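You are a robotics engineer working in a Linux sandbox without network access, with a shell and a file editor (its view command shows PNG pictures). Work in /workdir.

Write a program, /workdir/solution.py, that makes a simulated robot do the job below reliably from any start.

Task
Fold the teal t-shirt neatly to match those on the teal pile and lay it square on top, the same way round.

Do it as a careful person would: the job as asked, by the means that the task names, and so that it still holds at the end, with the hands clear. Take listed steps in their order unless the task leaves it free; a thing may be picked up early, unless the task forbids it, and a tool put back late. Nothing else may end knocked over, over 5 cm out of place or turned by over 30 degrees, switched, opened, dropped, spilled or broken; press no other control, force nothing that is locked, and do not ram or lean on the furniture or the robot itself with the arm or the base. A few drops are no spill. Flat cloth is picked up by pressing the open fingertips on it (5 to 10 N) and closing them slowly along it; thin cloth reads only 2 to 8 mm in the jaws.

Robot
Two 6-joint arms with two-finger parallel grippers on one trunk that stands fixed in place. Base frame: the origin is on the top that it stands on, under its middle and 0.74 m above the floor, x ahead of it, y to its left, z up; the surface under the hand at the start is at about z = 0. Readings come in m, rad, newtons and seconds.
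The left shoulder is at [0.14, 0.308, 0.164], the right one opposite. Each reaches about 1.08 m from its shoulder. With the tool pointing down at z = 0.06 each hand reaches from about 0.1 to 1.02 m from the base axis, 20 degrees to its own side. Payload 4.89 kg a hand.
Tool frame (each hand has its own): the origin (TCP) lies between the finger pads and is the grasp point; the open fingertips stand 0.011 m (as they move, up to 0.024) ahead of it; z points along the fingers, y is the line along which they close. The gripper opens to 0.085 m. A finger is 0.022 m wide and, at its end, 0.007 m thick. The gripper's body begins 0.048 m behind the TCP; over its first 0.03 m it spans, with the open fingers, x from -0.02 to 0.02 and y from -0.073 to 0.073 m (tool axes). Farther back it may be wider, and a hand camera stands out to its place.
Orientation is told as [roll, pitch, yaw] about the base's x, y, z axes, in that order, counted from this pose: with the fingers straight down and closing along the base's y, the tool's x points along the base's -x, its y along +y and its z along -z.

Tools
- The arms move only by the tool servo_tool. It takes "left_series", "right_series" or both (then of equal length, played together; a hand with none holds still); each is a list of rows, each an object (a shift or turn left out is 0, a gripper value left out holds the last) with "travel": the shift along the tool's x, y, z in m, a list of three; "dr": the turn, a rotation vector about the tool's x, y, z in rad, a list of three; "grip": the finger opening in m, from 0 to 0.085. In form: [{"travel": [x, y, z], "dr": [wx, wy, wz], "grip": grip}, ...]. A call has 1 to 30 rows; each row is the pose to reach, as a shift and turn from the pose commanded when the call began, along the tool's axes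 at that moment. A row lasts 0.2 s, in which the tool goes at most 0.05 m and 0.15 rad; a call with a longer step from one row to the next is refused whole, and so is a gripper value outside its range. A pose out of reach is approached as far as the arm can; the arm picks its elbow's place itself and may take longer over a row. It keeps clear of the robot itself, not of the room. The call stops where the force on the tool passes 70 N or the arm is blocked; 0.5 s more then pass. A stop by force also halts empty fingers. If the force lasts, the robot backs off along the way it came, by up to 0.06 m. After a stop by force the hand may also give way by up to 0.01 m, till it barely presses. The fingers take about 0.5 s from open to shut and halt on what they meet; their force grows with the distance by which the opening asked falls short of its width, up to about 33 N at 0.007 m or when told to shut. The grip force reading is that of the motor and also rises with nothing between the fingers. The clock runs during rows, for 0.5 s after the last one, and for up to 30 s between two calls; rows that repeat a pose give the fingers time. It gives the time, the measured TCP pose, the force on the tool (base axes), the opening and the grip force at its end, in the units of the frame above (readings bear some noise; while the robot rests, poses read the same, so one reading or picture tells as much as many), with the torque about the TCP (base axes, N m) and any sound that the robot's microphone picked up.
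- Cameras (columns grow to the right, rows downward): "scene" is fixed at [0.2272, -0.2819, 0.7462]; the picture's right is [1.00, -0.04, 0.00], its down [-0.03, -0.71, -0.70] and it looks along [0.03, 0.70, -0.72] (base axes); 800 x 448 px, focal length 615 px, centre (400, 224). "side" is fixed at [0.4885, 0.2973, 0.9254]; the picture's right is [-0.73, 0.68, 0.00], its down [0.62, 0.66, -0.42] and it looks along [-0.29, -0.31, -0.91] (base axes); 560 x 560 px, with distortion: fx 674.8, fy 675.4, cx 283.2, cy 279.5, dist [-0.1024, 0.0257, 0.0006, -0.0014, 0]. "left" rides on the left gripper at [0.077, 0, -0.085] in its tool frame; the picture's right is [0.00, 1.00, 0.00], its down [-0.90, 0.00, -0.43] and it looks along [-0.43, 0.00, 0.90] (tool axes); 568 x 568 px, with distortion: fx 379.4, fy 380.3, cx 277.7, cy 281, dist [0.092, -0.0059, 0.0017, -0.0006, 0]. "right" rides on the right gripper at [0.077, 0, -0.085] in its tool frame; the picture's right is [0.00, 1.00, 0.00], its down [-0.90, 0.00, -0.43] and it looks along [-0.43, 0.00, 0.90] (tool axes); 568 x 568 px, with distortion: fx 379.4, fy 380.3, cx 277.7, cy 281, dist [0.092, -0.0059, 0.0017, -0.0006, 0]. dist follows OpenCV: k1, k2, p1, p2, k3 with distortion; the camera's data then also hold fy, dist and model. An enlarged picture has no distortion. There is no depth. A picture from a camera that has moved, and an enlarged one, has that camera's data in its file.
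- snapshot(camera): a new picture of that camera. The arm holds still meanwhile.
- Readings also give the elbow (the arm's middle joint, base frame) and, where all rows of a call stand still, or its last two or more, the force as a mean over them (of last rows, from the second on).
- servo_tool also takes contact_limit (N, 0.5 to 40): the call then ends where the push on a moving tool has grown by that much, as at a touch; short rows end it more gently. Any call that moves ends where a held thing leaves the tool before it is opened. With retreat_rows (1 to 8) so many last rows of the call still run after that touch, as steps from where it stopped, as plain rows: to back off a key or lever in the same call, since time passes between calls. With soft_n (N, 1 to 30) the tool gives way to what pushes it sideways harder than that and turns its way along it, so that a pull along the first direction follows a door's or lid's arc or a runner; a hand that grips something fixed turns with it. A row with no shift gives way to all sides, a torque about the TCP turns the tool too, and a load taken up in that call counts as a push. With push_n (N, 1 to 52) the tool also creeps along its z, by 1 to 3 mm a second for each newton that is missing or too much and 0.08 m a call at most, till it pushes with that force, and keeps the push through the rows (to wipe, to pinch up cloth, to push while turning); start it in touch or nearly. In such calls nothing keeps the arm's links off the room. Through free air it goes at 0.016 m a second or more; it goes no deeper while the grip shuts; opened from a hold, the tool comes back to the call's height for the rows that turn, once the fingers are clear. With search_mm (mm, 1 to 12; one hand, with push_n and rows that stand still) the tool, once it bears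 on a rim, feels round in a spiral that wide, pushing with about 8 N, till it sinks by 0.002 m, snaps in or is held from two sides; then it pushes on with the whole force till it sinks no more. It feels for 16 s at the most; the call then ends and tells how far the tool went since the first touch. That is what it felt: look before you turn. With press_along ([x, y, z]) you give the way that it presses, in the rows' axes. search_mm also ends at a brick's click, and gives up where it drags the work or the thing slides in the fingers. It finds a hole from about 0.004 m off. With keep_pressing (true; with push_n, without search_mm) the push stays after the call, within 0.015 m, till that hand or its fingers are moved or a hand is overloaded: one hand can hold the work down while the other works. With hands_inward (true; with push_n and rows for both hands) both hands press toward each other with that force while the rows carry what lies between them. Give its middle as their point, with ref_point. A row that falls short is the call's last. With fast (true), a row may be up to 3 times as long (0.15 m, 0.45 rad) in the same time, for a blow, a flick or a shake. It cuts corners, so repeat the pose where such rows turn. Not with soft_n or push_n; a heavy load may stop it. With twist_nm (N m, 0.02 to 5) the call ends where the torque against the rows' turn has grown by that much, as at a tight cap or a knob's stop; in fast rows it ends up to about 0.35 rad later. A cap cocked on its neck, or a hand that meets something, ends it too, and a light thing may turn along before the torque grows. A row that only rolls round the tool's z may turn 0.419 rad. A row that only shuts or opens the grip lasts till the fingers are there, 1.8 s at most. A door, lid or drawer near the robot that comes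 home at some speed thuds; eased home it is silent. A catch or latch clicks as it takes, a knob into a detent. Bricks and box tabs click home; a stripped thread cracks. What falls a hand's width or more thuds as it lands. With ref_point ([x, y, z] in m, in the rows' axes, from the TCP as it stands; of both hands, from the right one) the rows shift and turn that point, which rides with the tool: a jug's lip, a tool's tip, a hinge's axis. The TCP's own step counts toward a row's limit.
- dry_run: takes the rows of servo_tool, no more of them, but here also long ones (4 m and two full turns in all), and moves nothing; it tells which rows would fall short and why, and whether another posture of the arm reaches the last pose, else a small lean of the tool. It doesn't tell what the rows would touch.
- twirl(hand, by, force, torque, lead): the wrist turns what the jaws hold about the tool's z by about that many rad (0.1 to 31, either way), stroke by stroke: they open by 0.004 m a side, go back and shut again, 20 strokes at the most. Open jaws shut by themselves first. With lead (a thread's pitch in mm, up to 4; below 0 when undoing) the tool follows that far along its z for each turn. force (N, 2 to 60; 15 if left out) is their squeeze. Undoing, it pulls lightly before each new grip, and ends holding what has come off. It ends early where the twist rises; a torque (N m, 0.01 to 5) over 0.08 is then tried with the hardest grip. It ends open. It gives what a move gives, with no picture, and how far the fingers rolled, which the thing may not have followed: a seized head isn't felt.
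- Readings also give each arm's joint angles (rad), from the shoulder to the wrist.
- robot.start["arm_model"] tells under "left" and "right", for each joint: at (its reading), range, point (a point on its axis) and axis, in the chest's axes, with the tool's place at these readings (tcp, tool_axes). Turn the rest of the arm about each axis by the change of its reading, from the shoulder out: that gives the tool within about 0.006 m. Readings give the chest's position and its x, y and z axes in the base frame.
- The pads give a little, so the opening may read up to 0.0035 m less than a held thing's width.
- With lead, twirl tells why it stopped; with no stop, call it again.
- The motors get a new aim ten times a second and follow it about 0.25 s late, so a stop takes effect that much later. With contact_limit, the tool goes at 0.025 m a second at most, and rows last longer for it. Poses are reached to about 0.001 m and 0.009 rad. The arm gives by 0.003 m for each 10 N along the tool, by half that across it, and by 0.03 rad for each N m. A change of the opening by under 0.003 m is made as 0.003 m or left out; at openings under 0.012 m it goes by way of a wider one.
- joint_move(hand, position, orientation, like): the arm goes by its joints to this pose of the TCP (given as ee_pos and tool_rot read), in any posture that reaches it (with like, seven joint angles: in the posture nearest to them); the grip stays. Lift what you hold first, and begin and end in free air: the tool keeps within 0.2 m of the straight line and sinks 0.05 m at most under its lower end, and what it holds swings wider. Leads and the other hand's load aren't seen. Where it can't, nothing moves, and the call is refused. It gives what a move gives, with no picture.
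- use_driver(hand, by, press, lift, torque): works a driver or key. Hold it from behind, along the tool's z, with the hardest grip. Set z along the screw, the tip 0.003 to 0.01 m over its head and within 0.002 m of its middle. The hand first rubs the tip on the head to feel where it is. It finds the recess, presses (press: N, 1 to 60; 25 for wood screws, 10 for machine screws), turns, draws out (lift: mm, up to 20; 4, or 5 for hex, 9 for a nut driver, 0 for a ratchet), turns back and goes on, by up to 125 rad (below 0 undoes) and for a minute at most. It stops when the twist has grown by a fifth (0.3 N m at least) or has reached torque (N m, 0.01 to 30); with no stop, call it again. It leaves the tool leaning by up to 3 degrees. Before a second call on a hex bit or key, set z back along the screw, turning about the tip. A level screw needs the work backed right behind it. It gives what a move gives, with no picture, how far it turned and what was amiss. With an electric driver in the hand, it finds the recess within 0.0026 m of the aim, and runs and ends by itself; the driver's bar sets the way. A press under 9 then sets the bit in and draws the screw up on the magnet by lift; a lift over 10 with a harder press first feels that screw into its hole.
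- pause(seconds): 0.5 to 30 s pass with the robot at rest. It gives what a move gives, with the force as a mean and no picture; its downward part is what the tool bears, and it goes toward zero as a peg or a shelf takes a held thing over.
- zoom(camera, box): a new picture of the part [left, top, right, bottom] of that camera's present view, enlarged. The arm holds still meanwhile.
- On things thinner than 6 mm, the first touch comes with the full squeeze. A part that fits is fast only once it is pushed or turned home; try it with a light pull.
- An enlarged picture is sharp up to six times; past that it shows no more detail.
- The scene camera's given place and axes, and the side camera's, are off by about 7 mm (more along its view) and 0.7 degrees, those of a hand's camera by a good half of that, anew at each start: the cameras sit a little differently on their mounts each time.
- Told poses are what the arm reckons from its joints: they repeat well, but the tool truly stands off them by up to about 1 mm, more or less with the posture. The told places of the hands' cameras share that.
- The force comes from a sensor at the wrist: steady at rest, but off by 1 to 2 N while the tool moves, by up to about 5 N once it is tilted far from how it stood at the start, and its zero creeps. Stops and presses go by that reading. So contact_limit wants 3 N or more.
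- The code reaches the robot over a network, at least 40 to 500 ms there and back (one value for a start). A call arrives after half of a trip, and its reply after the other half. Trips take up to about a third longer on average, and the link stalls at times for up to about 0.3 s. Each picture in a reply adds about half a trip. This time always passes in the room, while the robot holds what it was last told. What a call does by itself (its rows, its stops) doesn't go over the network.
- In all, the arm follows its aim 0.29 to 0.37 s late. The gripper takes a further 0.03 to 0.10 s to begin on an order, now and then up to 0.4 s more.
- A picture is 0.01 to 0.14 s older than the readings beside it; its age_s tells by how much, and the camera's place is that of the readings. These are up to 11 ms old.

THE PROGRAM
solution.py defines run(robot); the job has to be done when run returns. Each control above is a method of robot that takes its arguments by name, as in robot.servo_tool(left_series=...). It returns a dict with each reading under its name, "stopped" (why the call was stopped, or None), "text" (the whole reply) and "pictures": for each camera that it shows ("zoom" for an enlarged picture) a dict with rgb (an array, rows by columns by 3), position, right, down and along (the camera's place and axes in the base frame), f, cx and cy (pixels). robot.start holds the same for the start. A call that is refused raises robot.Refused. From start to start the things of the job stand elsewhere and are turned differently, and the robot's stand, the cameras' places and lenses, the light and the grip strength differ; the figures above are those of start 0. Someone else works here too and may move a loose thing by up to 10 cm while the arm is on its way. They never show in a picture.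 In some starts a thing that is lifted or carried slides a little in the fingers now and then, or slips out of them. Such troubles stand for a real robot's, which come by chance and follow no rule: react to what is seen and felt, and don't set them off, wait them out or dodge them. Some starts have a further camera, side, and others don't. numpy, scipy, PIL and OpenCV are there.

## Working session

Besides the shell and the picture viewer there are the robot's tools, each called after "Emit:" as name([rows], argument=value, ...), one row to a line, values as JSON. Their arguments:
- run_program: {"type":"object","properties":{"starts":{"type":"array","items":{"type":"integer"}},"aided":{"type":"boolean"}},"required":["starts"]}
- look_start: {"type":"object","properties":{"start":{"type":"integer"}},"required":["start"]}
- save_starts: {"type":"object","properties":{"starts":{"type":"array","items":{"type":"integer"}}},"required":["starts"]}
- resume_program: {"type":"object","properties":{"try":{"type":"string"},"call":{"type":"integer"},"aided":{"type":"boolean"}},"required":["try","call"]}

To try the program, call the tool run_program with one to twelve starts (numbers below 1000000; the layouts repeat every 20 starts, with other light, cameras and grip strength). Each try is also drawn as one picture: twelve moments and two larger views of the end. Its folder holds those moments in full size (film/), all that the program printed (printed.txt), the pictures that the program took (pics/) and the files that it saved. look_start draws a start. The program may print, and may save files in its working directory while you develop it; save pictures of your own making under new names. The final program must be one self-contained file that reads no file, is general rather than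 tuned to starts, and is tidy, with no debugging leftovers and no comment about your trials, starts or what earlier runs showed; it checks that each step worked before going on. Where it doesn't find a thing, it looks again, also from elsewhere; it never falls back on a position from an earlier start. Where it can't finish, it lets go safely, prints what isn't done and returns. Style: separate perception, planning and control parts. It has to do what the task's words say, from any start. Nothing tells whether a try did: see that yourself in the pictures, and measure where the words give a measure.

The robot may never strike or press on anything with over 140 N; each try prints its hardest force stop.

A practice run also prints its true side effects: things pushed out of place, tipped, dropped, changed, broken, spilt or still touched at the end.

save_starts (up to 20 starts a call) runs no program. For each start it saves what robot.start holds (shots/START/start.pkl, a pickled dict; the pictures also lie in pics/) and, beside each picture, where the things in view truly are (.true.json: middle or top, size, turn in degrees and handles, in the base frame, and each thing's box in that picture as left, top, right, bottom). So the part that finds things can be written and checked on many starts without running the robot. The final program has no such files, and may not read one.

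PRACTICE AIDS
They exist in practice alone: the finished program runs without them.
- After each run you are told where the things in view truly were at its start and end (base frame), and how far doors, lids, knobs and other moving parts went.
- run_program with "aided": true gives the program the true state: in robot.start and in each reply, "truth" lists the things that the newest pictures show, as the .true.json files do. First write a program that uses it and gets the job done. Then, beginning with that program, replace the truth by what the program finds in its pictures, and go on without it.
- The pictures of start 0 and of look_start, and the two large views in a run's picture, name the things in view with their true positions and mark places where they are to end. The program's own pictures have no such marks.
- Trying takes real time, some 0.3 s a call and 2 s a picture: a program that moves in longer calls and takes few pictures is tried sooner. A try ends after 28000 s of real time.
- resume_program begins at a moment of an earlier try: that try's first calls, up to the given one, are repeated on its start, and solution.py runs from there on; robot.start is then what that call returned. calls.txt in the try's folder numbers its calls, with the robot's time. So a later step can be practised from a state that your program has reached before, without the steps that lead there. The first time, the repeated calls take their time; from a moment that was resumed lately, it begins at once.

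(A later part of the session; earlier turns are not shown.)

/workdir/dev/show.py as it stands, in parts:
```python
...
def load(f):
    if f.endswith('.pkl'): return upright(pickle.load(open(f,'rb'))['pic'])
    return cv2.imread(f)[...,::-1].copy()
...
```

```bash
cd /workdir; cat dev/src/moves.py dev/src/job.py
```

```text
from motion import *
from shapes import *
from collections import namedtuple

LEFT, RIGHT = HANDS
TUNE = dict(sleeve=(0.245, 0.125), hem_in=0.03, turn=-0.7, drag=0.04, brush=0.03, thick=0.006, arc=0.85, z=0.0015,
            bulge=0.008, corner_in=0.045, corner_u=0.075, push=0.0, hem_u=0.03, rows=6)

# anchor: where the inner finger holds the cloth still; angle: heading from there to the outer finger
Grasp = namedtuple("Grasp", "anchor angle opening thick", defaults=(0.05, 0.002))


def sag(height, length, friction=0.6):
    """By how much cloth that is dragged from a height falls short of its flat length."""
    if height >= length:
        return length
    lifted = np.sqrt((1 + friction ** 2) * height ** 2 + 2 * friction * height * length) - friction * height
    scale = friction * (length - lifted)
    return lifted - scale * np.arcsinh(lifted / scale)


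def viewpoint(target, distance, yaw=0.0, pitch=0.2):
    """Goal from which the hand's camera has a place on the table in the middle of its free view."""
    axes = tool_axes([0, pitch, yaw])
    tips = np.r_[target, 0] - axes @ (distance * np.array([-0.2, 0, 0.98]) + (0.077, 0, -0.096))
    return dict(at=tips, roll=0, pitch=pitch, yaw=yaw, grip=OPEN, firm=60, load=0)


class Moves(Route):
    """The things that the hands do with cloth, as legs of a route."""

    HOVER = 0.11

    def lean(self, hand, toward, amount, yaw=None):
        """Roll that points the fingers toward a heading."""
        return amount * np.sin(toward - (self.at(hand)[YAW] if yaw is None else yaw))

    def travel(self, goals, first=None):
        """Through free air; first names a hand that goes ahead of the other."""
        low = [h for h in goals if self.at(h)[Z] < self.HOVER - 0.01]
        if low:
            self.to({h: dict(z=self.HOVER, firm=1) for h in low}, step=0.06)
        for part in ([first], HANDS) if first in goals and len(goals) > 1 else (HANDS,):
            self.to({h: goals[h] for h in part if h in goals}, step=0.11, turn=0.36, curved=True)
        return self

    def pinch(self, grasps, yaws, idle=None, first=None):
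        """Sets the fingertips down; the outer finger sweeps along the table to the inner one."""
        def pose(hand, share, lift):
            grasp = grasps[hand]
            width = grasp.opening * (1 - share)
            slope = (grasp.thick - TUNE["z"]) / max(width, 0.025)
            return dict(at=(*(grasp.anchor + width / 2 * direction(grasp.angle)), (grasp.thick + TUNE["z"]) / 2 + lift),
                        roll=self.lean(hand, grasp.angle, -np.arcsin(slope), yaws[hand]), yaw=yaws[hand], pitch=0,
                        grip=width if width > 0.012 else 0, firm=2)

        self.travel({**(idle or {}), **{h: pose(h, 0, self.HOVER) for h in grasps}}, first)
        self.to({h: pose(h, 0, 0.03) for h in grasps}, rows=2)
        self.to({h: pose(h, 0, 0.025) for h in grasps}).pause_here()
        self.to({h: pose(h, 0, 0.004) for h in grasps})
        self.to({h: pose(h, 0, 0) for h in grasps})
        for share in np.linspace(0, 1, TUNE["rows"] + 1)[1:]:
            self.to({h: pose(h, share, 0) for h in grasps})
        self.to({h: pose(h, 1, 0.002) for h in grasps}, rows=2)
        return self.to({h: {**pose(h, 1, 0.012), "firm": 1} for h in grasps}).pause_here()

    def let_go(self, hands, away):
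        """Opens so that the held edge falls toward a heading, and strokes it down."""
        way = np.r_[direction(away), 0]
        self.to({h: dict(at=self.at(h)[:3] + 0.02 * way + (0, 0, 0.003), grip=0.04, load=0,
                         roll=0.5 * self.at(h)[ROLL]) for h in hands}, rows=2)
        self.to({h: dict(at=self.at(h)[:3] + 0.003 * way) for h in hands})
        self.to({h: dict(at=self.at(h)[:3] + TUNE["brush"] * way + (0, 0, 0.004)) for h in hands}, rows=2)
        return self.to({h: dict(z=self.at(h)[Z] + 0.05) for h in hands}, rows=2)

    def drag(self, ends, lengths, way, heights, lag, surface=0.0, lean=0.45, rows=11):
        """Lowers hanging cloth along a heading. Laid flat, it would have the hands at ends;
        it touches down lag short of that. heights gives each hand's first and last height."""
        for share in np.linspace(0, 1, rows + 1)[1:]:
            goals = {}
            for hand, (top, bottom) in heights.items():
                z = bottom + (top - bottom) * (1 - share) ** 1.3
                short = sag(z, lengths[hand]) + lag * (1 - share)
                goals[hand] = dict(at=(*(ends[hand] - short * direction(way)), surface + z),
                                   roll=self.lean(hand, way, lean * share), load=min(z, lengths[hand]) * (share < 0.5))
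            self.to(goals, step=0.07)
        return self

    def fold(self, ends, toward, height, rows):
        """Swings held edges over to their ends; toward is the heading from there to the crease."""
        starts = {h: self.at(h)[:3].copy() for h in ends}
        for angle in np.linspace(0, np.pi, rows + 1)[1:]:
            share, goals = (1 - np.cos(angle)) / 2, {}
            for hand, end in ends.items():
                span = np.r_[end, height] - starts[hand]
                arch = TUNE["arc"] * max(np.linalg.norm(span[:2]) / 2 - 0.01, 0) * np.sin(angle)
                goals[hand] = dict(at=starts[hand] + share * span + (0, 0, arch),
                                   roll=self.lean(hand, toward, 0.45 * angle / np.pi))
            self.to(goals, step=0.07)
        return self
from moves import *
import itertools


class Setback(Exception):
    """A step did not go as planned."""


def note(*words):
    pass


class Job:
    def __init__(self, robot):
        self.robot, self.driver = robot, Driver(robot)
        edges = [table_edges(View(robot.start["pictures"][h])) for h in HANDS]
        self.wall = min((wall for wall, _ in edges if wall), default=0.6)
        self.left_edge = min((left for _, left in edges if left), default=0.5)
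        self.cell = Cell(robot.start, self.wall)
        self.pile, self.middle = None, 0.15
        self.outward = {}

    # ---- running plans

    def choose(self, build, *choices):
        plans = [(self.cell.plan(build(Moves(self.cell, self.driver.poses), *c)), c) for c in itertools.product(*choices)]
        plan, choice = min(plans, key=lambda p: p[0].cost)
        note("plan", build.__name__, plan, choice, self.cell)
        if plan.margin < -0.005:
            raise Setback("no room for the arms")
        return plan, choice

    def play(self, piece, holding=(), **options):
        trouble = self.driver.play(piece, **options)
        if trouble:
            raise Setback(trouble)
        for hand in holding:
            if self.driver.opening(hand) < 0.0008:
                raise Setback("the " + hand + " hand holds nothing")

    def perform(self, plan, holding=()):
        """Plays a plan; after each piece that ends with shut fingers, they must hold cloth."""
        for piece in plan.pieces:
            self.play(piece, [h for h in HANDS if piece[h][-1, GRIP] == 0])

    def view(self, hand, tag):
        self.robot.tag = tag
        return View(self.robot.snapshot(camera=hand)["pictures"][hand])

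    # ---- looking

    def posts(self):
        pile = self.pile.origin if self.pile else (0.29, -0.28)
        return {LEFT: viewpoint((self.wall - 0.29, self.middle), 0.69), RIGHT: viewpoint(np.maximum(pile, (0.27, -1)), 0.53)}

    def go_to_posts(self):
        def posts(moves, first):
            return moves.travel(self.posts(), first).to({})
        self.perform(self.choose(posts, (None, LEFT, RIGHT))[0])

    def locate_pile(self):
        found = [find_folded(blob) for blob in teal_blobs(self.view(RIGHT, "pile"), 0.035)]
        found = [f for f in found if f and f.score > 0.8]
        if found:
            self.pile = max(found, key=lambda f: f.score)
            note("pile", self.pile.origin, np.degrees(self.pile.angle) - 90, self.pile.score)

    def shirt_in(self, hand, tag, z=0.005):
        blobs = teal_blobs(self.view(hand, tag), z, self.pile.world(rectangle(FOLDED, 0.015)))
        if not blobs:
            raise Setback("the shirt is not in view")
        return blobs[0]

    # ---- laying out the work

    def free_from(self, x):
        """The least y at which cloth that lies beyond an x stays clear of the pile."""
        outline = self.pile.world(traced([*rectangle(FOLDED, 0.03), -FOLDED / 2 - 0.03]))
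        return outline[outline[:, X] > x, Y].max(initial=-0.3)

    def layout(self):
        """Where the shirt is to lie face down: the collar to the right, one crease near the wall."""
        x = min(self.wall - 0.07, 0.60) - FOLDED[0] / 2
        y = max(max(self.free_from(x - u - 0.01) - d for u, d in (COLLAR, SHOULDER, TIP)) + 0.02, -0.16)
        return Placement((x, y), np.pi / 2)

    def turned(self, moves, hand, outward, heading_to):
        return moves.at(hand)[YAW] + wrap(heading_to - outward)

    # ---- steps

    def hang_and_trail(self, tip, angle):
        """The right hand lifts the shirt by a tip and trails its lowest corner onto the table."""
        across = angle + np.pi / 2
        grasp = Grasp(tip - 0.027 * direction(angle) - 0.025 * direction(across), across)
        x = min(self.wall - 0.2, 0.46)
        parks = [dict(at=(0.36, 0.62, 0.40), yaw=-1.3, pitch=-0.8), dict(at=(self.wall - 0.1, 0.47, 0.55), yaw=0, pitch=-0.5),
                 dict(at=(0.0, 0.85, 0.45), yaw=1.8, pitch=-0.3)]

        def hang(moves, yaw, park, y):
            moves.surcharge = 60 * (0.3 - y) + 2 * abs(yaw - 1.5)
            moves.pinch({RIGHT: grasp}, {RIGHT: yaw}, {LEFT: {**parks[park], "roll": 0, "firm": 1}}, LEFT)
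            middle = (moves.at(RIGHT)[:2] + (x, 0.1)) / 2
            moves.to({RIGHT: dict(at=(*middle, 0.2))}, step=0.07)
            moves.to({RIGHT: dict(at=(x, y - 0.1, 0.45), yaw=yaw + TUNE["turn"] / 2, pitch=-0.3),
                      LEFT: dict(at=(0.40, 0.66, 0.42), yaw=0, pitch=-0.2)}, step=0.09, curved=True)
            moves.to({RIGHT: dict(at=(x, y, 0.62), yaw=yaw + TUNE["turn"], pitch=-0.7)}, step=0.06).to({}, rows=2)
            moves.to({RIGHT: dict(at=(x, y - 0.12, 0.50))}, rows=4)
            moves.to({RIGHT: dict(at=(x, y - 0.38, 0.36), pitch=-0.4), LEFT: viewpoint((x, y - 0.03), 0.45, -0.4, 0.0)}, rows=7, step=0.08)
            return moves.to({})

        self.perform(self.choose(hang, self.cell.yaw_choices(RIGHT, tip, across), range(3), (0.28, 0.2, 0.12))[0])

    def stretch_and_lay(self):
        """The left hand takes the trailing corner; the hands lay the shirt out, doubled along the line between them."""
        held = tcp_to_tips(self.driver.poses[RIGHT])[:3]
        tail = self.shirt_in(LEFT, "tail")
        tip, angle = max(tail.tips(), key=lambda t: t[0][Y] - 0.3 * abs(t[0][X] - held[X]))
        grasp = Grasp(tip - TUNE["hem_in"] * direction(angle), angle)
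        span = np.linalg.norm(grasp.anchor - held[:2]) + sag(held[Z], 0.55)
        note("tail", tip, angle, span)
        span = 0.52
        x_end = self.wall - 0.08
        x_start = max(x_end - 0.36, 0.24)
        y = max(self.free_from(x_end - 0.3), -0.17)

        def take(moves, yaw):
            moves.surcharge = 5 * abs(yaw - angle + np.pi / 2 + 0.5)
            moves.pinch({LEFT: grasp}, {LEFT: yaw})
            moves.to({LEFT: dict(z=0.12)}, step=0.06)
            return moves.to({LEFT: dict(at=(x_start + 0.1, y + span - 0.02, 0.4), yaw=yaw + wrap(np.pi / 2 - angle), pitch=0),
                             RIGHT: dict(at=(x_start + 0.1, y, 0.4), pitch=-0.4)}, step=0.06)

        self.perform(self.choose(take, self.cell.yaw_choices(LEFT, tip, angle))[0])
        self.pull_taut()

        def lay(moves, look_yaw, look_pitch):
            moves.surcharge = 20 * (0.2 - look_pitch)
            moves.to({h: dict(at=(x_start, moves.at(h)[Y], 0.34), load=0.3) for h in HANDS}, rows=4).to({})
            moves.to({h: dict(at=(x_end, moves.at(h)[Y], 0.02), pitch=-0.2, load=0) for h in HANDS}, rows=10)
            moves.let_go([RIGHT], -np.pi / 2)
            return moves.travel({RIGHT: viewpoint((x_end - 0.17, y + 0.2), 0.55, look_yaw, look_pitch)}).to({})

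        self.perform(self.choose(lay, (0, 0.7), (0.2, 0, -0.2))[0])

    def pull_taut(self):
        piece = {h: np.repeat(self.driver.poses[h][None], 10, 0) for h in HANDS}
        piece[LEFT][:, Y] += np.linspace(0.007, 0.07, 10)
        self.driver.play(piece, contact_limit=3.0)
        for hand in HANDS:
            self.driver.poses[hand][GRIP] = 0

    def lay_face_down(self, shirt, side, hem_held):
        """Hangs the shirt by one side, lays it toward the wall and folds that side over."""
        outward = shirt.angle + side * np.pi / 2
        sleeve, hem = np.array(TUNE["sleeve"]), np.array(HEM) - (0.021, 0.021) if hem_held else np.array(HEM) - (0.03, 0.02)
        grasps = {RIGHT: Grasp(shirt.world(sleeve * (side, 1)), outward)}
        if not hem_held:
            grasps[LEFT] = Grasp(shirt.world(hem * (side, 1)), outward)
        goal = self.layout()
        anchors = {LEFT: hem, RIGHT: sleeve}
        ends = {h: goal.world(anchors[h] * (-1, 1)) for h in HANDS}
        lengths = {LEFT: hem[0] + HALF_WIDTH, RIGHT: sleeve[0] + TIP[0]}
        rise = sleeve[0] - hem[0]
        top = lengths[RIGHT] + 0.03
        heights = {LEFT: (top - rise, 0.12), RIGHT: (top, 0.12 + rise)}
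        crease = goal.origin[X] + FOLDED[0] / 2
        facing = np.pi if side > 0 else 0.0

        def lay(moves, right_yaw, left_yaw, lag):
            moves.surcharge = 300 * (TUNE["drag"] - lag)
            moves.pinch(grasps, {LEFT: left_yaw, RIGHT: right_yaw})
            yaws = {RIGHT: right_yaw + wrap(facing - outward),
                    LEFT: moves.at(LEFT)[YAW] + wrap(facing - (np.pi / 2 if hem_held else outward))}
            starts = {h: np.r_[ends[h] - (lengths[h] + lag, 0), heights[h][0]] for h in HANDS}
            between = {h: (moves.at(h)[:2] + starts[h][:2]) / 2 for h in HANDS}
            moves.to({h: dict(z=0.08, pitch=0) for h in HANDS}, rows=2)
            moves.to({h: dict(at=(0.38, starts[h][Y], starts[h][Z] - 0.1), yaw=yaws[h], roll=0) for h in HANDS}, step=0.07, turn=0.2)
            moves.to({h: dict(at=(0.34, *starts[h][1:] + (0, 0.02)), load=lengths[h]) for h in HANDS}, rows=3)
            moves.to({h: dict(at=starts[h] + (0.02, 0, 0.01)) for h in HANDS}, step=0.04)
            moves.to({h: dict(at=starts[h]) for h in HANDS}, rows=2).pause_here()
            moves.drag(ends, lengths, 0.0, heights, lag)
            for share, arch in ((0.5, 0.9), (0.85, 0.55), (1, 0)):
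                flaps = {h: ends[h][X] - crease - TUNE["bulge"] for h in HANDS}
                moves.to({h: dict(at=(crease - share * flaps[h], ends[h][Y], 0.012 + arch * flaps[h])) for h in HANDS}, rows=2, step=0.06)
            moves.to({}).pause_here()
            return moves.let_go(HANDS, np.pi)

        left_yaws = [None] if hem_held else self.cell.yaw_choices(LEFT, grasps[LEFT].anchor, outward)
        plan, _ = self.choose(lay, self.cell.yaw_choices(RIGHT, grasps[RIGHT].anchor, outward), left_yaws, (TUNE["drag"], 0.02, 0.0))
        self.perform(plan)
        self.middle = goal.origin[Y] + LENGTH / 2

    def fold_over(self, anchor_sets, angle, ends_for, height, rows, thick=0.002):
        """Both hands pinch along an edge that faces a heading and fold it over."""
        def fold(moves, anchors, left, right, first):
            grasps = {h: Grasp(anchors[h], angle, 0.05, thick) for h in HANDS}
            yaws = {h: self.cell.yaw_choices(h, anchors[h], angle)[i] for h, i in zip(HANDS, (left, right))}
            moves.pinch(grasps, yaws, first=first)
            moves.fold({h: ends_for(anchors[h]) for h in HANDS}, angle, height, rows).to({}).pause_here()
            return moves.let_go(HANDS, angle + np.pi)

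        self.perform(self.choose(fold, anchor_sets, (0, 1), (0, 1), (None,))[0])

    def fold_near_side(self, blob, shirt, far_edge):
        hem = np.array(HEM) - (0.03, 0.02)
        hem[1] = 0.3 + blob.edge(shirt.world((hem[0] - 0.01, 0.3)), shirt.axes[1]) - 0.02
        hem[0] = blob.edge(shirt.world((0, hem[1] - 0.01)), shirt.axes[0], 0.3) - 0.03
        crease = FOLDED[0] / 2 + 0.6 * (far_edge + FOLDED[0] / 2)
        foot = shirt.world((crease[0], 0))
        along = unit(shirt.world((crease[1], LENGTH)) - foot)
        normal = np.array([-along[Y], along[X]])

        def ends_for(anchor):
            return anchor - (2 * (anchor - foot) @ normal - TUNE["bulge"]) * normal

        self.fold_over([{LEFT: shirt.world(hem), RIGHT: shirt.world(TUNE["sleeve"])}], heading(normal), ends_for, 0.014, 7)

    def fold_hem(self, blob, box, size):
        sides = blob.edge(box.world((0, size[1] / 2 - 0.05)), box.axes[0]), -blob.edge(box.world((0, size[1] / 2 - 0.05)), -box.axes[0])
        anchors = []
        for u in (sides[0] - TUNE["hem_u"], sides[1] + TUNE["hem_u"]):
            anchors.append(box.world((u, blob.edge(box.world((u, 0)), box.axes[1], 0.3) - 0.03)))

        def ends_for(anchor):
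            return box.world((box.local(anchor)[0], -size[1] / 2 + 0.035))

        self.fold_over([dict(zip(HANDS, anchors)), dict(zip(HANDS, anchors[::-1]))], box.angle, ends_for, 0.022, 12, 0.003)

    def turn_onto_pile(self, box, size):
        """Takes the face-down packet by its collar end and lays it face up on the pile."""
        pile, outward, forward = self.pile, box.angle + np.pi, self.pile.angle + np.pi
        anchors = {h: np.array([side * TUNE["corner_u"], -size[1] / 2 + TUNE["corner_in"]]) for h, side in zip(HANDS, (1, -1))}
        grasps = {h: Grasp(box.world(anchors[h]), outward, TUNE["corner_in"] + 0.02, TUNE["thick"]) for h in HANDS}
        ends = {h: pile.world(anchors[h] * (-1, 1)) for h in HANDS}
        length = size[1] - TUNE["corner_in"]
        turn = wrap(forward + np.pi - outward)
        if turn > 0:
            turn -= 2 * np.pi
        note("turn", turn, ends)
        raise Setback("todo")
```

```bash
cd /workdir; cat dev/spy.py dev/fake.py dev/dbg.py dev/tf.py dev/show.py dev/tops.py
```

```text
"""development wrapper round the robot: logs calls, keeps the truth, pickles pictures"""
import time,os,pickle,numpy as np
class Spy:
    def __init__(s,robot):
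        s.r=robot; s.start=robot.start; s.Refused=robot.Refused; s.n=0; s.t=robot.start.get('time',0); s.truth=robot.start.get('truth'); s.tag='pic'
        s.k=int(os.getcwd().split('start')[-1].split('_')[0]); s.last=robot.start
    def shirt(s):
        for t in s.truth or []:
            if t['name']=='teal t-shirt': return t
    def __getattr__(s,name):
        def f(**k):
            t=time.time(); s.n+=1; r=getattr(s.r,name)(**k)
            if r.get('truth'): s.truth=r['truth']
            msg=f"[{s.n} {name[:5]}] {time.strftime('%H:%M:%S')} {time.time()-t:.0f}s"
            if 'left_ee_pos' in r:
                msg+=f" sim {r['time']-s.t:.1f} t={r['time']} "+' '.join(f"{h[0]} {np.round(r[h+'_ee_pos'],3).tolist()} {np.round(r[h+'_tool_rot'],1).tolist()} F{r[h+'_contact_force']} o{r[h+'_opening']}" for h in('left','right')).replace(', ',',')
                s.t=r['time']; s.last=r
                if r['stopped']: msg+='\n     !! STOP '+r['stopped'][:160]
                for l in r['text'].split('\n'):
                    if 'out of reach' in l or 'sound' in l or 'heard' in l: msg+='\n     !! '+l[:200]
            for c,p in r.get('pictures',{}).items():
                pickle.dump({'pic':p,'truth':r.get('truth'),'reading':{a:b for a,b in s.last.items() if a not in('pictures',)}},open(f'{s.n:03d}_{s.tag}.pkl','wb')); msg+=f' {s.tag}'
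                sh=s.shirt()
                if sh and r.get('truth'): msg+=f" {sh.get('own_corners')} n{sh.get('neck')} open {sh.get('lies_open')} top {sh.get('top_z')}".replace(', ',',')
            print(msg,flush=True)
            return r
        return f
"""kinematic stand-in for the robot: checks rows, reach and wall clearance, no cloth"""
import sys,os,pickle,json,glob,numpy as np,importlib.util
sys.path.insert(0,'/workdir/dev')
from kin import *
class Refused(Exception): pass
class Fake:
    Refused=Refused
    def __init__(s,k,truths=None):
        s.start=pickle.load(open(f'/workdir/shots/{k}/start.pkl','rb')); s.arm=arms(k); s.q={h:a.at.copy() for h,a in s.arm.items()}
        s.start['truth']=json.load(open(f'/workdir/shots/{k}/pics/000_side.true.json'))['things']; s.t=0; s.o={'left':.085,'right':.085}; s.truths=truths or []
        s.cmd={h:s.arm[h].fk(s.q[h])[:2] for h in s.q}
    def reply(s,text=''):
        r={'stopped':None,'text':text,'time':round(s.t,1)}
        for h,a in s.arm.items():
            p,R,_,_=a.fk(s.q[h]); r[h+'_ee_pos']=p.tolist(); r[h+'_tool_rot']=Rot.from_matrix(R@R0).as_euler('xyz').tolist()
            r[h+'_opening']=max(0.004,round(s.o[h],3)); r[h+'_contact_force']=[0,0,0]; r[h+'_joint angles']=np.insert(s.q[h],2,0).tolist()
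        return r
    def servo_tool(s,left_series=None,right_series=None,fast=False,**k):
        txt=''
        for h,rows in(('left',left_series),('right',right_series)):
            if rows is None: continue
            assert len(rows)<=30; n=len(rows); p0,Ra=s.cmd[h]; pl,Rl=p0,Ra; bad=None; xmax=0; dq=0
            for i,r in enumerate(rows):
                p=p0+Ra@r.get('travel',[0,0,0]); R=Ra@Rot.from_rotvec(r.get('dr',[0,0,0])).as_matrix(); m=3 if fast else 1
                assert np.linalg.norm(p-pl)<=0.05*m and Rot.from_matrix(Rl.T@R).magnitude()<=0.15*m; pl,Rl=p,R
                q,e=s.arm[h].ik(p,R,s.q[h]); dq=max(dq,np.abs(q-s.q[h]).max()); s.q[h]=q; s.o[h]=r.get('grip',s.o[h])
                if e>0.002 and (bad is None or e>bad[1]): bad=(i,round(e,3),p.round(2),q.round(2))
            s.cmd[h]=(p,R)
            if bad: txt+=f'{h} hand out of reach {bad}\n'
            if dq>0.6: txt+=f'{h} sound: joint step {dq:.2f}\n'
        s.t+=0.2*n+0.8
        return s.reply(txt)
    def snapshot(s,camera):
        s.t+=0.4; r={'pictures':{camera:s.start['pictures'][camera]}}
        if s.truths: r['truth']=s.truths.pop(0)
        return r
    def zoom(s,camera,box): r=s.snapshot(camera); r['pictures']['zoom']=r['pictures'][camera]; return r
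def go(k,truths=None):
    os.makedirs(f'/tmp/f_start{k}',exist_ok=True); os.chdir(f'/tmp/f_start{k}')
    sp=importlib.util.spec_from_file_location('sol','/workdir/solution.py'); m=importlib.util.module_from_spec(sp); sp.loader.exec_module(m); m.run(Fake(k,truths))
from motion import *
def explain(cell,plan,lim=0.012):
    P={h:np.vstack([p[h] for p in plan.pieces]) for h in HANDS}
    E={h:cell.arms[h].solve(P[h]) for h in HANDS}
    for h,o in(HANDS,HANDS[::-1]):
        room,ends=cell.margins(h,P[h]); b=cell.between(ends,E[o][2]); rad=Arm.RADII
        for i in np.where(np.minimum(room,b)<lim)[0]:
            g=segment_gaps(ends[0,i,4:,None],ends[1,i,4:,None],E[o][2][0,i,None],E[o][2][1,i,None])-rad[4:,None]-rad
            a,c=np.unravel_index(g.argmin(),g.shape)
            print('      why',h,i,np.round(P[h][i],2),'room %.3f slack %.2f wall %.3f between %.3f (%d,%d)'%(room[i],E[h][1][i],(cell.wall-ends[:,i,:,0].max(0)-rad).min(),b[i],a+4,c),np.round(E[h][0][i],2))
import fake,sys,numpy as np,cv2,pickle
sys.path.insert(0,'src')
import exp3, vision
P=[{'name':'folded teal t-shirt','centre':[.25,-.2,.03],'yaw':-90}]
def sh(c,n=(0,0,0),ce=(.42,.1,.45)): return [{'name':'teal t-shirt','centre':list(ce),'own_corners':c,'neck':n,'lies_open':0,'top_z':0}]
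def outline(view):
    top=vision.TopMap(view,0.005); m=np.zeros(top.seen.shape,np.uint8)
    cv2.fillPoly(m,[np.int32(top.index(np.array([[.56,.5],[.22,.31],[.2,.2],[.3,.05],[.56,-.03]]))[:,::-1])],1); return top,m>0
exp3.outline=outline
for k in map(int,sys.argv[1:]):
    f=fake.Fake(k); t0=[t for t in f.start['truth'] if t['name']=='teal t-shirt']
    T=sh([[.45,.2,.35],[.42,.1,.18],[.38,.1,.25],[.42,.12,.72]])
    print('=====',k); fake.go(k,[t0+P,t0+P,T,T,sh([[0,0,0],[.56,.5,0],[.22,.31,0],[.56,-.03,0]],(.3,.08,0))]*2)
import sys,pickle,cv2,numpy as np,glob,os
def upright(p):
    im=p['rgb']; r,d=p['right'],p['down']
    if abs(p['along'][2])<0.8 and d[2]>0.3: im=im[::-1,::-1]
    return np.ascontiguousarray(im)
def load(f):
    if f.endswith('.pkl'): return upright(pickle.load(open(f,'rb'))['pic'])
    return cv2.imread(f)[...,::-1].copy()
if __name__=='__main__':
    h=int(sys.argv[1]); n=int(sys.argv[2]); ims=[]
    for f in sys.argv[3:]:
        im=load(f); im=cv2.resize(im,(int(im.shape[1]*h/im.shape[0]),h),interpolation=cv2.INTER_AREA)
        cv2.putText(im,f.replace('runs/','').replace('start','s').replace('.pkl','').replace('.png',''),(3,14),0,0.45,(255,0,0),1); ims.append(im)
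    rows=[np.hstack(ims[i:i+n]) for i in range(0,len(ims),n)]; W=max(r.shape[1] for r in rows)
    cv2.imwrite('/workdir/dev/v.png',np.vstack([np.pad(r,((0,0),(0,W-r.shape[1]),(0,0))) for r in rows])[...,::-1])
"""top-down montage: tops.py N scale files...  (x up, y left)"""
import sys,pickle,cv2,numpy as np
sys.path.insert(0,'/workdir/dev/src')
from vision import *
def topimg(f,cell=0.0015,low=(0.08,-0.3),high=(0.76,0.65),z=0.006):
    d=pickle.load(open(f,'rb')); t=TopMap(View(d['pic']),z,low,high,cell); im=t.rgb.copy()
    for x in np.arange(-0.1,0.9,0.1):
        for y in np.arange(-0.8,0.9,0.1):
            i=t.index((x,y)); cv2.drawMarker(im,(int(i[1]),int(i[0])),(255,255,0) if abs(y)>0.01 else (255,0,255),cv2.MARKER_CROSS,5)
    for s in d['truth'] or []:
        if s['name']=='teal t-shirt':
            for c in s['own_corners']+[s['neck']]:
                i=t.index(c[:2]); cv2.circle(im,(int(i[1]),int(i[0])),3,(255,0,0),1)
    im=np.ascontiguousarray(im[::-1,::-1]); cv2.putText(im,f.replace('runs/','').replace('start','s').replace('.pkl',''),(3,14),0,0.45,(255,0,0),1)
    return im
def montage(ims,n):
    H=max(i.shape[0] for i in ims); ims=[np.pad(i,((0,H-i.shape[0]),(0,2),(0,0))) for i in ims]
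    rows=[np.hstack(ims[i:i+n]) for i in range(0,len(ims),n)]; W=max(r.shape[1] for r in rows)
    cv2.imwrite('/workdir/dev/v.png',np.vstack([np.pad(r,((0,2),(0,W-r.shape[1]),(0,0))) for r in rows])[...,::-1])
if __name__=='__main__':
    montage([topimg(f,float(sys.argv[2])/1000) for f in sys.argv[3:]],int(sys.argv[1]))
```

```bash
cd /workdir; python dev/show.py 440 3 start0/pics/000_scene.png start0/pics/000_side.png start0/pics/000_right.png start0/pics/000_left.png; cat start0/pics/*.true.json 2>/dev/null | head -50; python - <<'E'
import json
print(json.dumps(json.load(open('/workdir/shots/0/pics/000_side.true.json')))[:2500])
E
cat dev/exp3.py | head -120
```

```text
{"time_s": 0.0, "things": [{"name": "teal t-shirt", "centre": [0.268, 0.213, 0.026], "corners": [[0.208, 0.35, 0.008], [0.161, 0.142, 0.005], [0.317, 0.089, 0.03], [0.366, 0.283, 0.003]], "top_z": 0.08, "own_corners": [[0.223, 0.173, 0.006], [0.233, 0.226, 0.002], [0.288, 0.184, 0.001], [0.22, 0.351, 0.007]], "lies_open": 0.2, "neck": [0.294, 0.262, 0.002], "box": [270, 331, 464, 506]}, {"name": "folded teal t-shirt", "centre": [0.231, -0.193, 0.031], "size": [0.215, 0.244, 0.021], "yaw": -65.0, "tilt": 0, "foot_top_z": [0.021, 0.041], "box": [117, 134, 270, 292]}, {"name": "folded teal t-shirt", "centre": [0.244, -0.195, 0.01], "size": [0.215, 0.244, 0.021], "yaw": -68.0, "tilt": 0, "foot_top_z": [-0.002, 0.022], "box": [118, 183, 267, 300]}]}
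import sys, itertools, time
sys.path[:0]=['/workdir/dev','/workdir/dev/src']
from motion import *
from vision import *
from spy import Spy
from dbg import explain
L,R=HANDS
class Job:
    def __init__(s,robot):
        s.robot=Spy(robot); s.d=Driver(s.robot)
        e=[table_edges(View(robot.start['pictures'][h])) for h in HANDS]
        s.wall=min(w for w,_ in e if w); s.left=e[0][1]; s.cell=Cell(robot.start,s.wall)
    def best(s,build,*choices):
        t=time.process_time()
        plans=[(s.cell.plan(build(Route(s.d.poses),*c)),c) for c in itertools.product(*choices)]
        p,c=min(plans,key=lambda a:a[0].cost)
        print('   plan',build.__name__,[(round(a.cost),round(float(a.margin),3)) for a,_ in plans],np.round(c,2),'cpu %.2f'%(time.process_time()-t))
        if p.margin<0.005: explain(s.cell,p,0.005)
        return p
    def run(s,plan):
        for p in plan.pieces: s.d.play(p)
    def snap(s,h,tag):
        s.robot.tag=tag; return View(s.robot.snapshot(camera=h)['pictures'][h])
    def looks(s):
        return {L:dict(at=(min(0.42,s.wall-0.24),s.yc,0.56),yaw=0,roll=0,pitch=0.3,grip=OPEN,firm=5),R:dict(at=(0.36,min(-0.28,s.yc-0.45),0.33),yaw=0,roll=0,pitch=0.4,grip=OPEN)}
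    def free(s,r,g): return r.to(g,step=0.11,turn=0.38,swing_about=s.cell.bases)
def pinch(r,job,spec,extra={},o=0.05,n=4,z=0.0):
    job.free(r,{**extra,**{h:dict(at=(*p,0.11),yaw=y,roll=0,pitch=0,grip=o) for h,(p,y) in spec.items()}})
    r.to({h:dict(z=0.012+z) for h in spec},rows=2,step=0.1); r.to({h:dict(z=0.011+z) for h in spec}).pause_here()
    r.to({h:dict(z=z) for h in spec},rows=1)
    r.to({h:dict(grip=0,z=z+0.0005) for h in spec},rows=n); r.to({h:dict(z=z+0.001) for h in spec},rows=1)
    return r.pause_here()
def outline(view):
    top=TopMap(view,0.005); m=(tealness(top.rgb)>0.12)&top.seen
    return top,m
def run(robot):
    j=Job(robot); k=j.robot.k; V=VAR[k]; d=j.d; cell=j.cell
    j.yc=j.left-0.40
    def look(r): return j.free(r,j.looks())
    j.run(j.best(look)); j.snap(L,'heap'); j.snap(R,'pile')
    pile=[t for t in j.robot.truth if t['name'].startswith('folded')][0]; pc=np.array(pile['centre']); a=np.radians(pile['yaw'])
    ymin=pc[1]+abs(np.sin(a))*0.1075+abs(np.cos(a))*0.122+0.02
    t=j.robot.shirt() or [x for x in robot.start['truth'] if x['name']=='teal t-shirt'][0]
    S=np.array(t['own_corners'][3])[:2]; out=unit(S-np.array(t['centre'])[:2]); g=S-V.get('inset',0.022)*out
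    HP=np.array([min(0.44,j.wall-0.2),0.08,0.70])
    def lift(r,y,pk):
        park=[dict(at=(0.36,0.62,0.40),yaw=-1.3,pitch=-0.8,roll=0),dict(at=(j.wall-0.1,0.47,0.55),yaw=0,pitch=-0.5,roll=0),dict(at=(j.wall-0.1,0.36,0.62),yaw=0,pitch=-0.7,roll=0)][pk]
        pinch(r,j,{R:(g,y)},{L:park},z=V['z'])
        if pk: r.to({R:dict(z=0.06)},rows=1,step=0.1); r.to({R:dict(at=(0.38,0.2,0.22))},rows=3,step=0.1); r.to({R:dict(at=(0.40,0.12,0.32)),L:dict(at=(0.45,0.55,0.5),yaw=-0.8)},step=0.08)
        else: r.to({R:dict(z=0.2)},rows=3,step=0.1)
        r.to({R:dict(at=HP,yaw=0.8,pitch=-0.7),L:dict(at=(0.42,0.44,0.34),yaw=-1.55,pitch=-0.9,firm=10)},step=0.08)
        return r.to({R:dict(z=HP[2]+0.002)},rows=2)
    j.run(j.best(lift,cell.yaw_choices(R,g,heading(out)+np.pi/2),range(3)))
    j.snap(L,'hangA')
    def low():
        t=j.robot.shirt(); C=np.array(t['own_corners']); i=np.argmin(C[:3,2]); print('   lowest',i); return C[i]+0.025*unit(t['centre']-C[i])
    P=low(); yaw=-0.75; ax=tool_axes([0,-1.0,yaw])[:,2]
    def near(r): return r.to({L:dict(at=P-0.15*ax,yaw=yaw,pitch=-1.0,firm=10)},step=0.07)
    j.run(j.best(near)); j.snap(L,'hangB'); P=low()
    D=np.linalg.norm(P-HP)+V.get('extra',0.01); y0=max(ymin,-0.2)+0.02; x1=j.wall-0.08; x0=max(x1-0.40,0.25)
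    print('   D',D)
    def catch(r):
        r.to({L:dict(at=P+0.022*ax,firm=10)}); r.to({L:dict(at=P+0.023*ax,grip=0,firm=10)}); r.to({L:dict(at=P+0.022*ax,firm=10)},rows=3).pause_here()
        r.to({L:dict(at=(0.40,y0+D,0.5),yaw=-0.9,pitch=-0.6),R:dict(at=(0.40,y0,0.5),yaw=0.9,pitch=-0.6)},rows=7,step=0.1).pause_here()
        r.to({h:dict(at=(x0,r.at(h)[Y],0.38),pitch=-0.2) for h in HANDS},rows=4,step=0.06)
        r.to({h:dict(z=0.32) for h in HANDS},rows=2)
        r.to({L:dict(at=(x1,y0+D,0.02),pitch=-0.3),R:dict(at=(x1,y0,0.02),pitch=-0.3)},rows=10)
        r.to({h:dict(z=0.012,grip=0.04) for h in HANDS}); r.to({h:dict(z=0.013) for h in HANDS},rows=2)
        r.to({h:dict(z=0.12) for h in HANDS},step=0.06)
        return j.free(r,j.looks())
    j.run(j.best(catch)); view=j.snap(L,'diag'); t=j.robot.shirt(); C=np.array(t['own_corners'])[:,:2]; neck=np.array(t['neck'][:2])
    top,m=outline(view); lab,_=ndimage.label(m); m=lab==np.bincount(lab[m&(top.places[...,1]>ymin)]).argmax()
    c=max(cv2.findContours(m.astype(np.uint8),cv2.RETR_EXTERNAL,cv2.CHAIN_APPROX_NONE)[0],key=len)[:,0,::-1]*top.cell+top.low
    H2,S2=C[1],C[2]
    if abs(np.linalg.norm(H2-S2)-0.37)>0.05: print('not a diagonal lay'); return
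    i=np.argmin(np.linalg.norm(c-S2,axis=1)); c=np.roll(c,-i,0)
    if np.linalg.norm(c[25]-neck)>np.linalg.norm(c[-25]-neck): c=c[::-1]
    e=c[np.argmax(np.linalg.norm(c-S2,axis=1)>=V['d'])]
    sgn=np.sign(np.linalg.det([S2-H2,S2-neck])); vv=direction(heading(S2-H2)-sgn*0.265); uu=direction(heading(vv)+sgn*np.pi/2)
    gs=e-0.012*uu-0.008*vv; gh=H2+0.022*vv-0.008*uu
    us,vs=0.176+(gs-H2)@uu,(gs-H2)@vv; uh,vh=0.168,0.022
    print('   grasp',gs,gh,'us,vs',us,vs)
    yh=max(ymin,-0.25)+0.02+0.46; fold=V.get('fold'); xf=j.wall-0.11
    if not fold: xf=j.wall-0.045-(us-0.105)
    def side(r,yl,yr):
        pinch(r,j,{L:(gh,yl),R:(gs,yr)},z=V['z'],o=V.get('o',0.05))
        ya={}
        for h,y in((L,yl),(R,yr)):
            rot=wrap(-np.pi/2-heading(vv)); ya[h]=y+rot; ya[h]=np.pi/2+np.pi*np.round((ya[h]-np.pi/2)/np.pi)
        Yh={L:yh-vh,R:yh-vs}; rr={L:uh-0.105,R:us-0.105}
        def at(m,al,lean=0): return {h:dict(at=(xf+m+(rr[h]-m)*np.sin(al),Yh[h],max(0.012,(rr[h]-m)*np.cos(al))),yaw=ya[h],roll=-lean*np.sin(ya[h]),pitch=0) for h in HANDS}
        r.to({h:dict(z=0.10) for h in HANDS},rows=2,step=0.06)
        g0=at(-0.42,0.0); 
        for h in HANDS: g0[h]['at']=(max(xf-0.37,0.22 if h==L else 0.15),)+tuple(g0[h]['at'][1:])
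        mid={h:dict(at=(0.38,Yh[h],g0[h]['at'][2]),yaw=ya[h]) for h in HANDS}
        r.to(mid,step=0.08); r.to(g0,step=0.05); r.to({},rows=1)
        al=V['al']
        r.to(at(-0.33,al*0.6),rows=3); r.to(at(-0.1,al,0.2),rows=7)
        if fold:
            r.to(at(0,al,0.35),rows=4); r.to(at(0,-0.4,0.35),rows=2); r.to(at(0,-1.0,0.35),rows=2); r.to(at(0,-1.5,0.35),rows=2)
        else:
            r.to(at(0,0.8,0.4),rows=4); r.to(at(0,1.57,0.5),rows=3)
        r.to({},rows=1).pause_here()
        r.to({h:dict(grip=0.035,z=0.014) for h in HANDS}); r.to({h:dict(z=0.016) for h in HANDS},rows=2)
        r.to({h:dict(z=0.12) for h in HANDS},step=0.06)
        return j.free(r,j.looks())
    p=j.best(side,cell.yaw_choices(L,gh,heading(uu)),cell.yaw_choices(R,gs,heading(uu)))
    print('   xf',xf,'yh',yh)
    j.run(p); j.snap(L,'laid')
VAR={15:dict(z=0.001,d=0.04,al=0.35),18:dict(z=0.002,d=0.01,al=0.35),7:dict(z=0.003,d=0.08,al=0.35),14:dict(z=0.002,d=0.12,al=0.35),
     9:dict(z=0.002,d=0.05,al=0.55),2:dict(z=0.002,d=0.05,al=0.2),
     3:dict(z=0.001,d=0.04,al=0.35,fold=1),10:dict(z=0.002,d=0.07,al=0.35,fold=1),0:dict(z=0.003,d=0.04,al=0.55,fold=1),5:dict(z=0.002,d=0.02,al=0.35,fold=1),
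     4:dict(z=0.002,d=0.04,al=0.2,fold=1),6:dict(z=0.002,d=0.10,al=0.35,fold=1)}
```

View /workdir/dev/v.png

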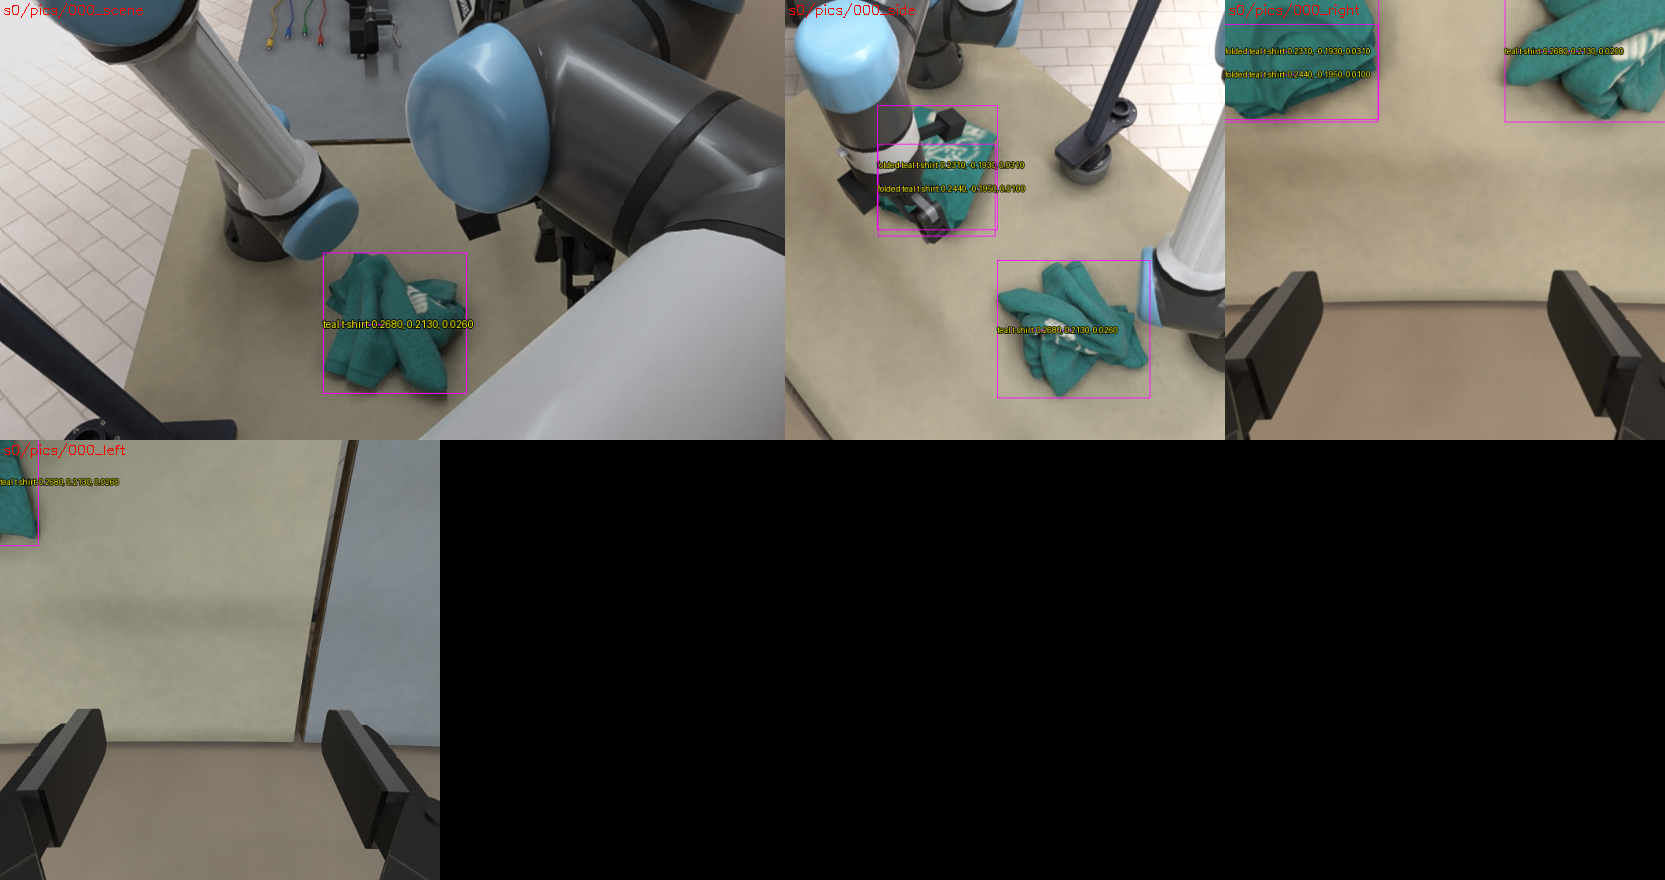

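```bash
cd /workdir; python - <<'E'
import pickle,numpy as np
s=pickle.load(open('shots/0/start.pkl','rb'))
for h in ('left','right'): print(h,np.round(s['arm_model'][h]['range'],2).tolist())
print({k:(v if k!='rgb' else v.shape) for k,v in s['pictures']['left'].items()})
E
ls runs/004_start15 runs/004_start15/film; cat runs/004_start15/calls.txt | cut -c1-160 | head -30; grep -h "o0.0[0 ]" runs/004_start*/printed.txt | head -3 | cut -c1-250
```

```text
left [[-2.97, 2.97], [-1.66, 1.95], [0.0, 0.0], [0.03, 2.86], [-1.15, 4.76], [-2.97, 2.97], [-3.05, 3.05]]
right [[-2.97, 2.97], [-1.66, 1.95], [0.0, 0.0], [0.03, 2.86], [-1.15, 4.76], [-2.97, 2.97], [-3.05, 3.05]]
{'position': array([0.3309, 0.5028, 0.4042]), 'right': array([ 8.e-04,  1.e+00, -1.e-04]), 'down': array([ 9.032e-01, -7.000e-04,  4.294e-01]), 'along': array([ 4.294e-01, -5.000e-04, -9.032e-01]), 'f': 379.4, 'cx': 277.7, 'cy': 281.0, 'fy': 380.3, 'dist': array([ 0.092 , -0.0059,  0.0017, -0.0006,  0.    ]), 'model': 'radial', 'age_s': 0.104, 'rgb': (568, 568, 3)}
runs/004_start15:
002_heap.pkl
003_pile.pkl
007_hangA.pkl
009_hangB.pkl
013_diag.pkl
calls.txt
film
film.png
pics
printed.txt
solution.py

runs/004_start15/film:
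00_0s.png
01_0s.png
02_7s.png
03_7s.png
04_14s.png
05_14s.png
06_19s.png
07_19s.png
08_31s.png
09_31s.png
10_31s.png
11_31s.png
1 2.5 s servo_tool
2 2.6 s snapshot
3 2.8 s snapshot
4 6.6 s servo_tool
5 13.9 s servo_tool
6 17.5 s servo_tool
7 17.6 s snapshot
8 19.3 s servo_tool
9 19.3 s snapshot
10 21.9 s servo_tool
11 24.1 s servo_tool
12 30.6 s servo_tool
13 30.6 s snapshot
[10 servo] 19:37:36 4s sim 3.1 t=17.7 l [0.434,0.22,0.124] [-0.0,0.1,-0.3] F[0.0,0.6,-1.3] o0.0 r [0.397,0.141,0.584] [-0.0,-0.3,1.6] F[-0.4,1.0,-0.6] o0.0499
[11 servo] 19:37:42 5s sim 2.7 t=20.4 l [0.292,0.75,0.62] [0.0,-0.2,-0.4] F[1.6,1.3,0.1] o0.0 r [0.394,-0.009,0.526] [-0.0,-0.3,0.9] F[0.2,1.3,-0.2] o0.0499
[5 servo] 19:40:08 157s sim 7.1 t=13.4 l [0.531,0.36,0.634] [0.0,-0.7,-0.0] F[1.4,0.6,-0.4] o0.0851 r [0.252,0.34,0.027] [0.0,-0.0,1.7] F[0.4,-0.3,1.8] o0.004
```

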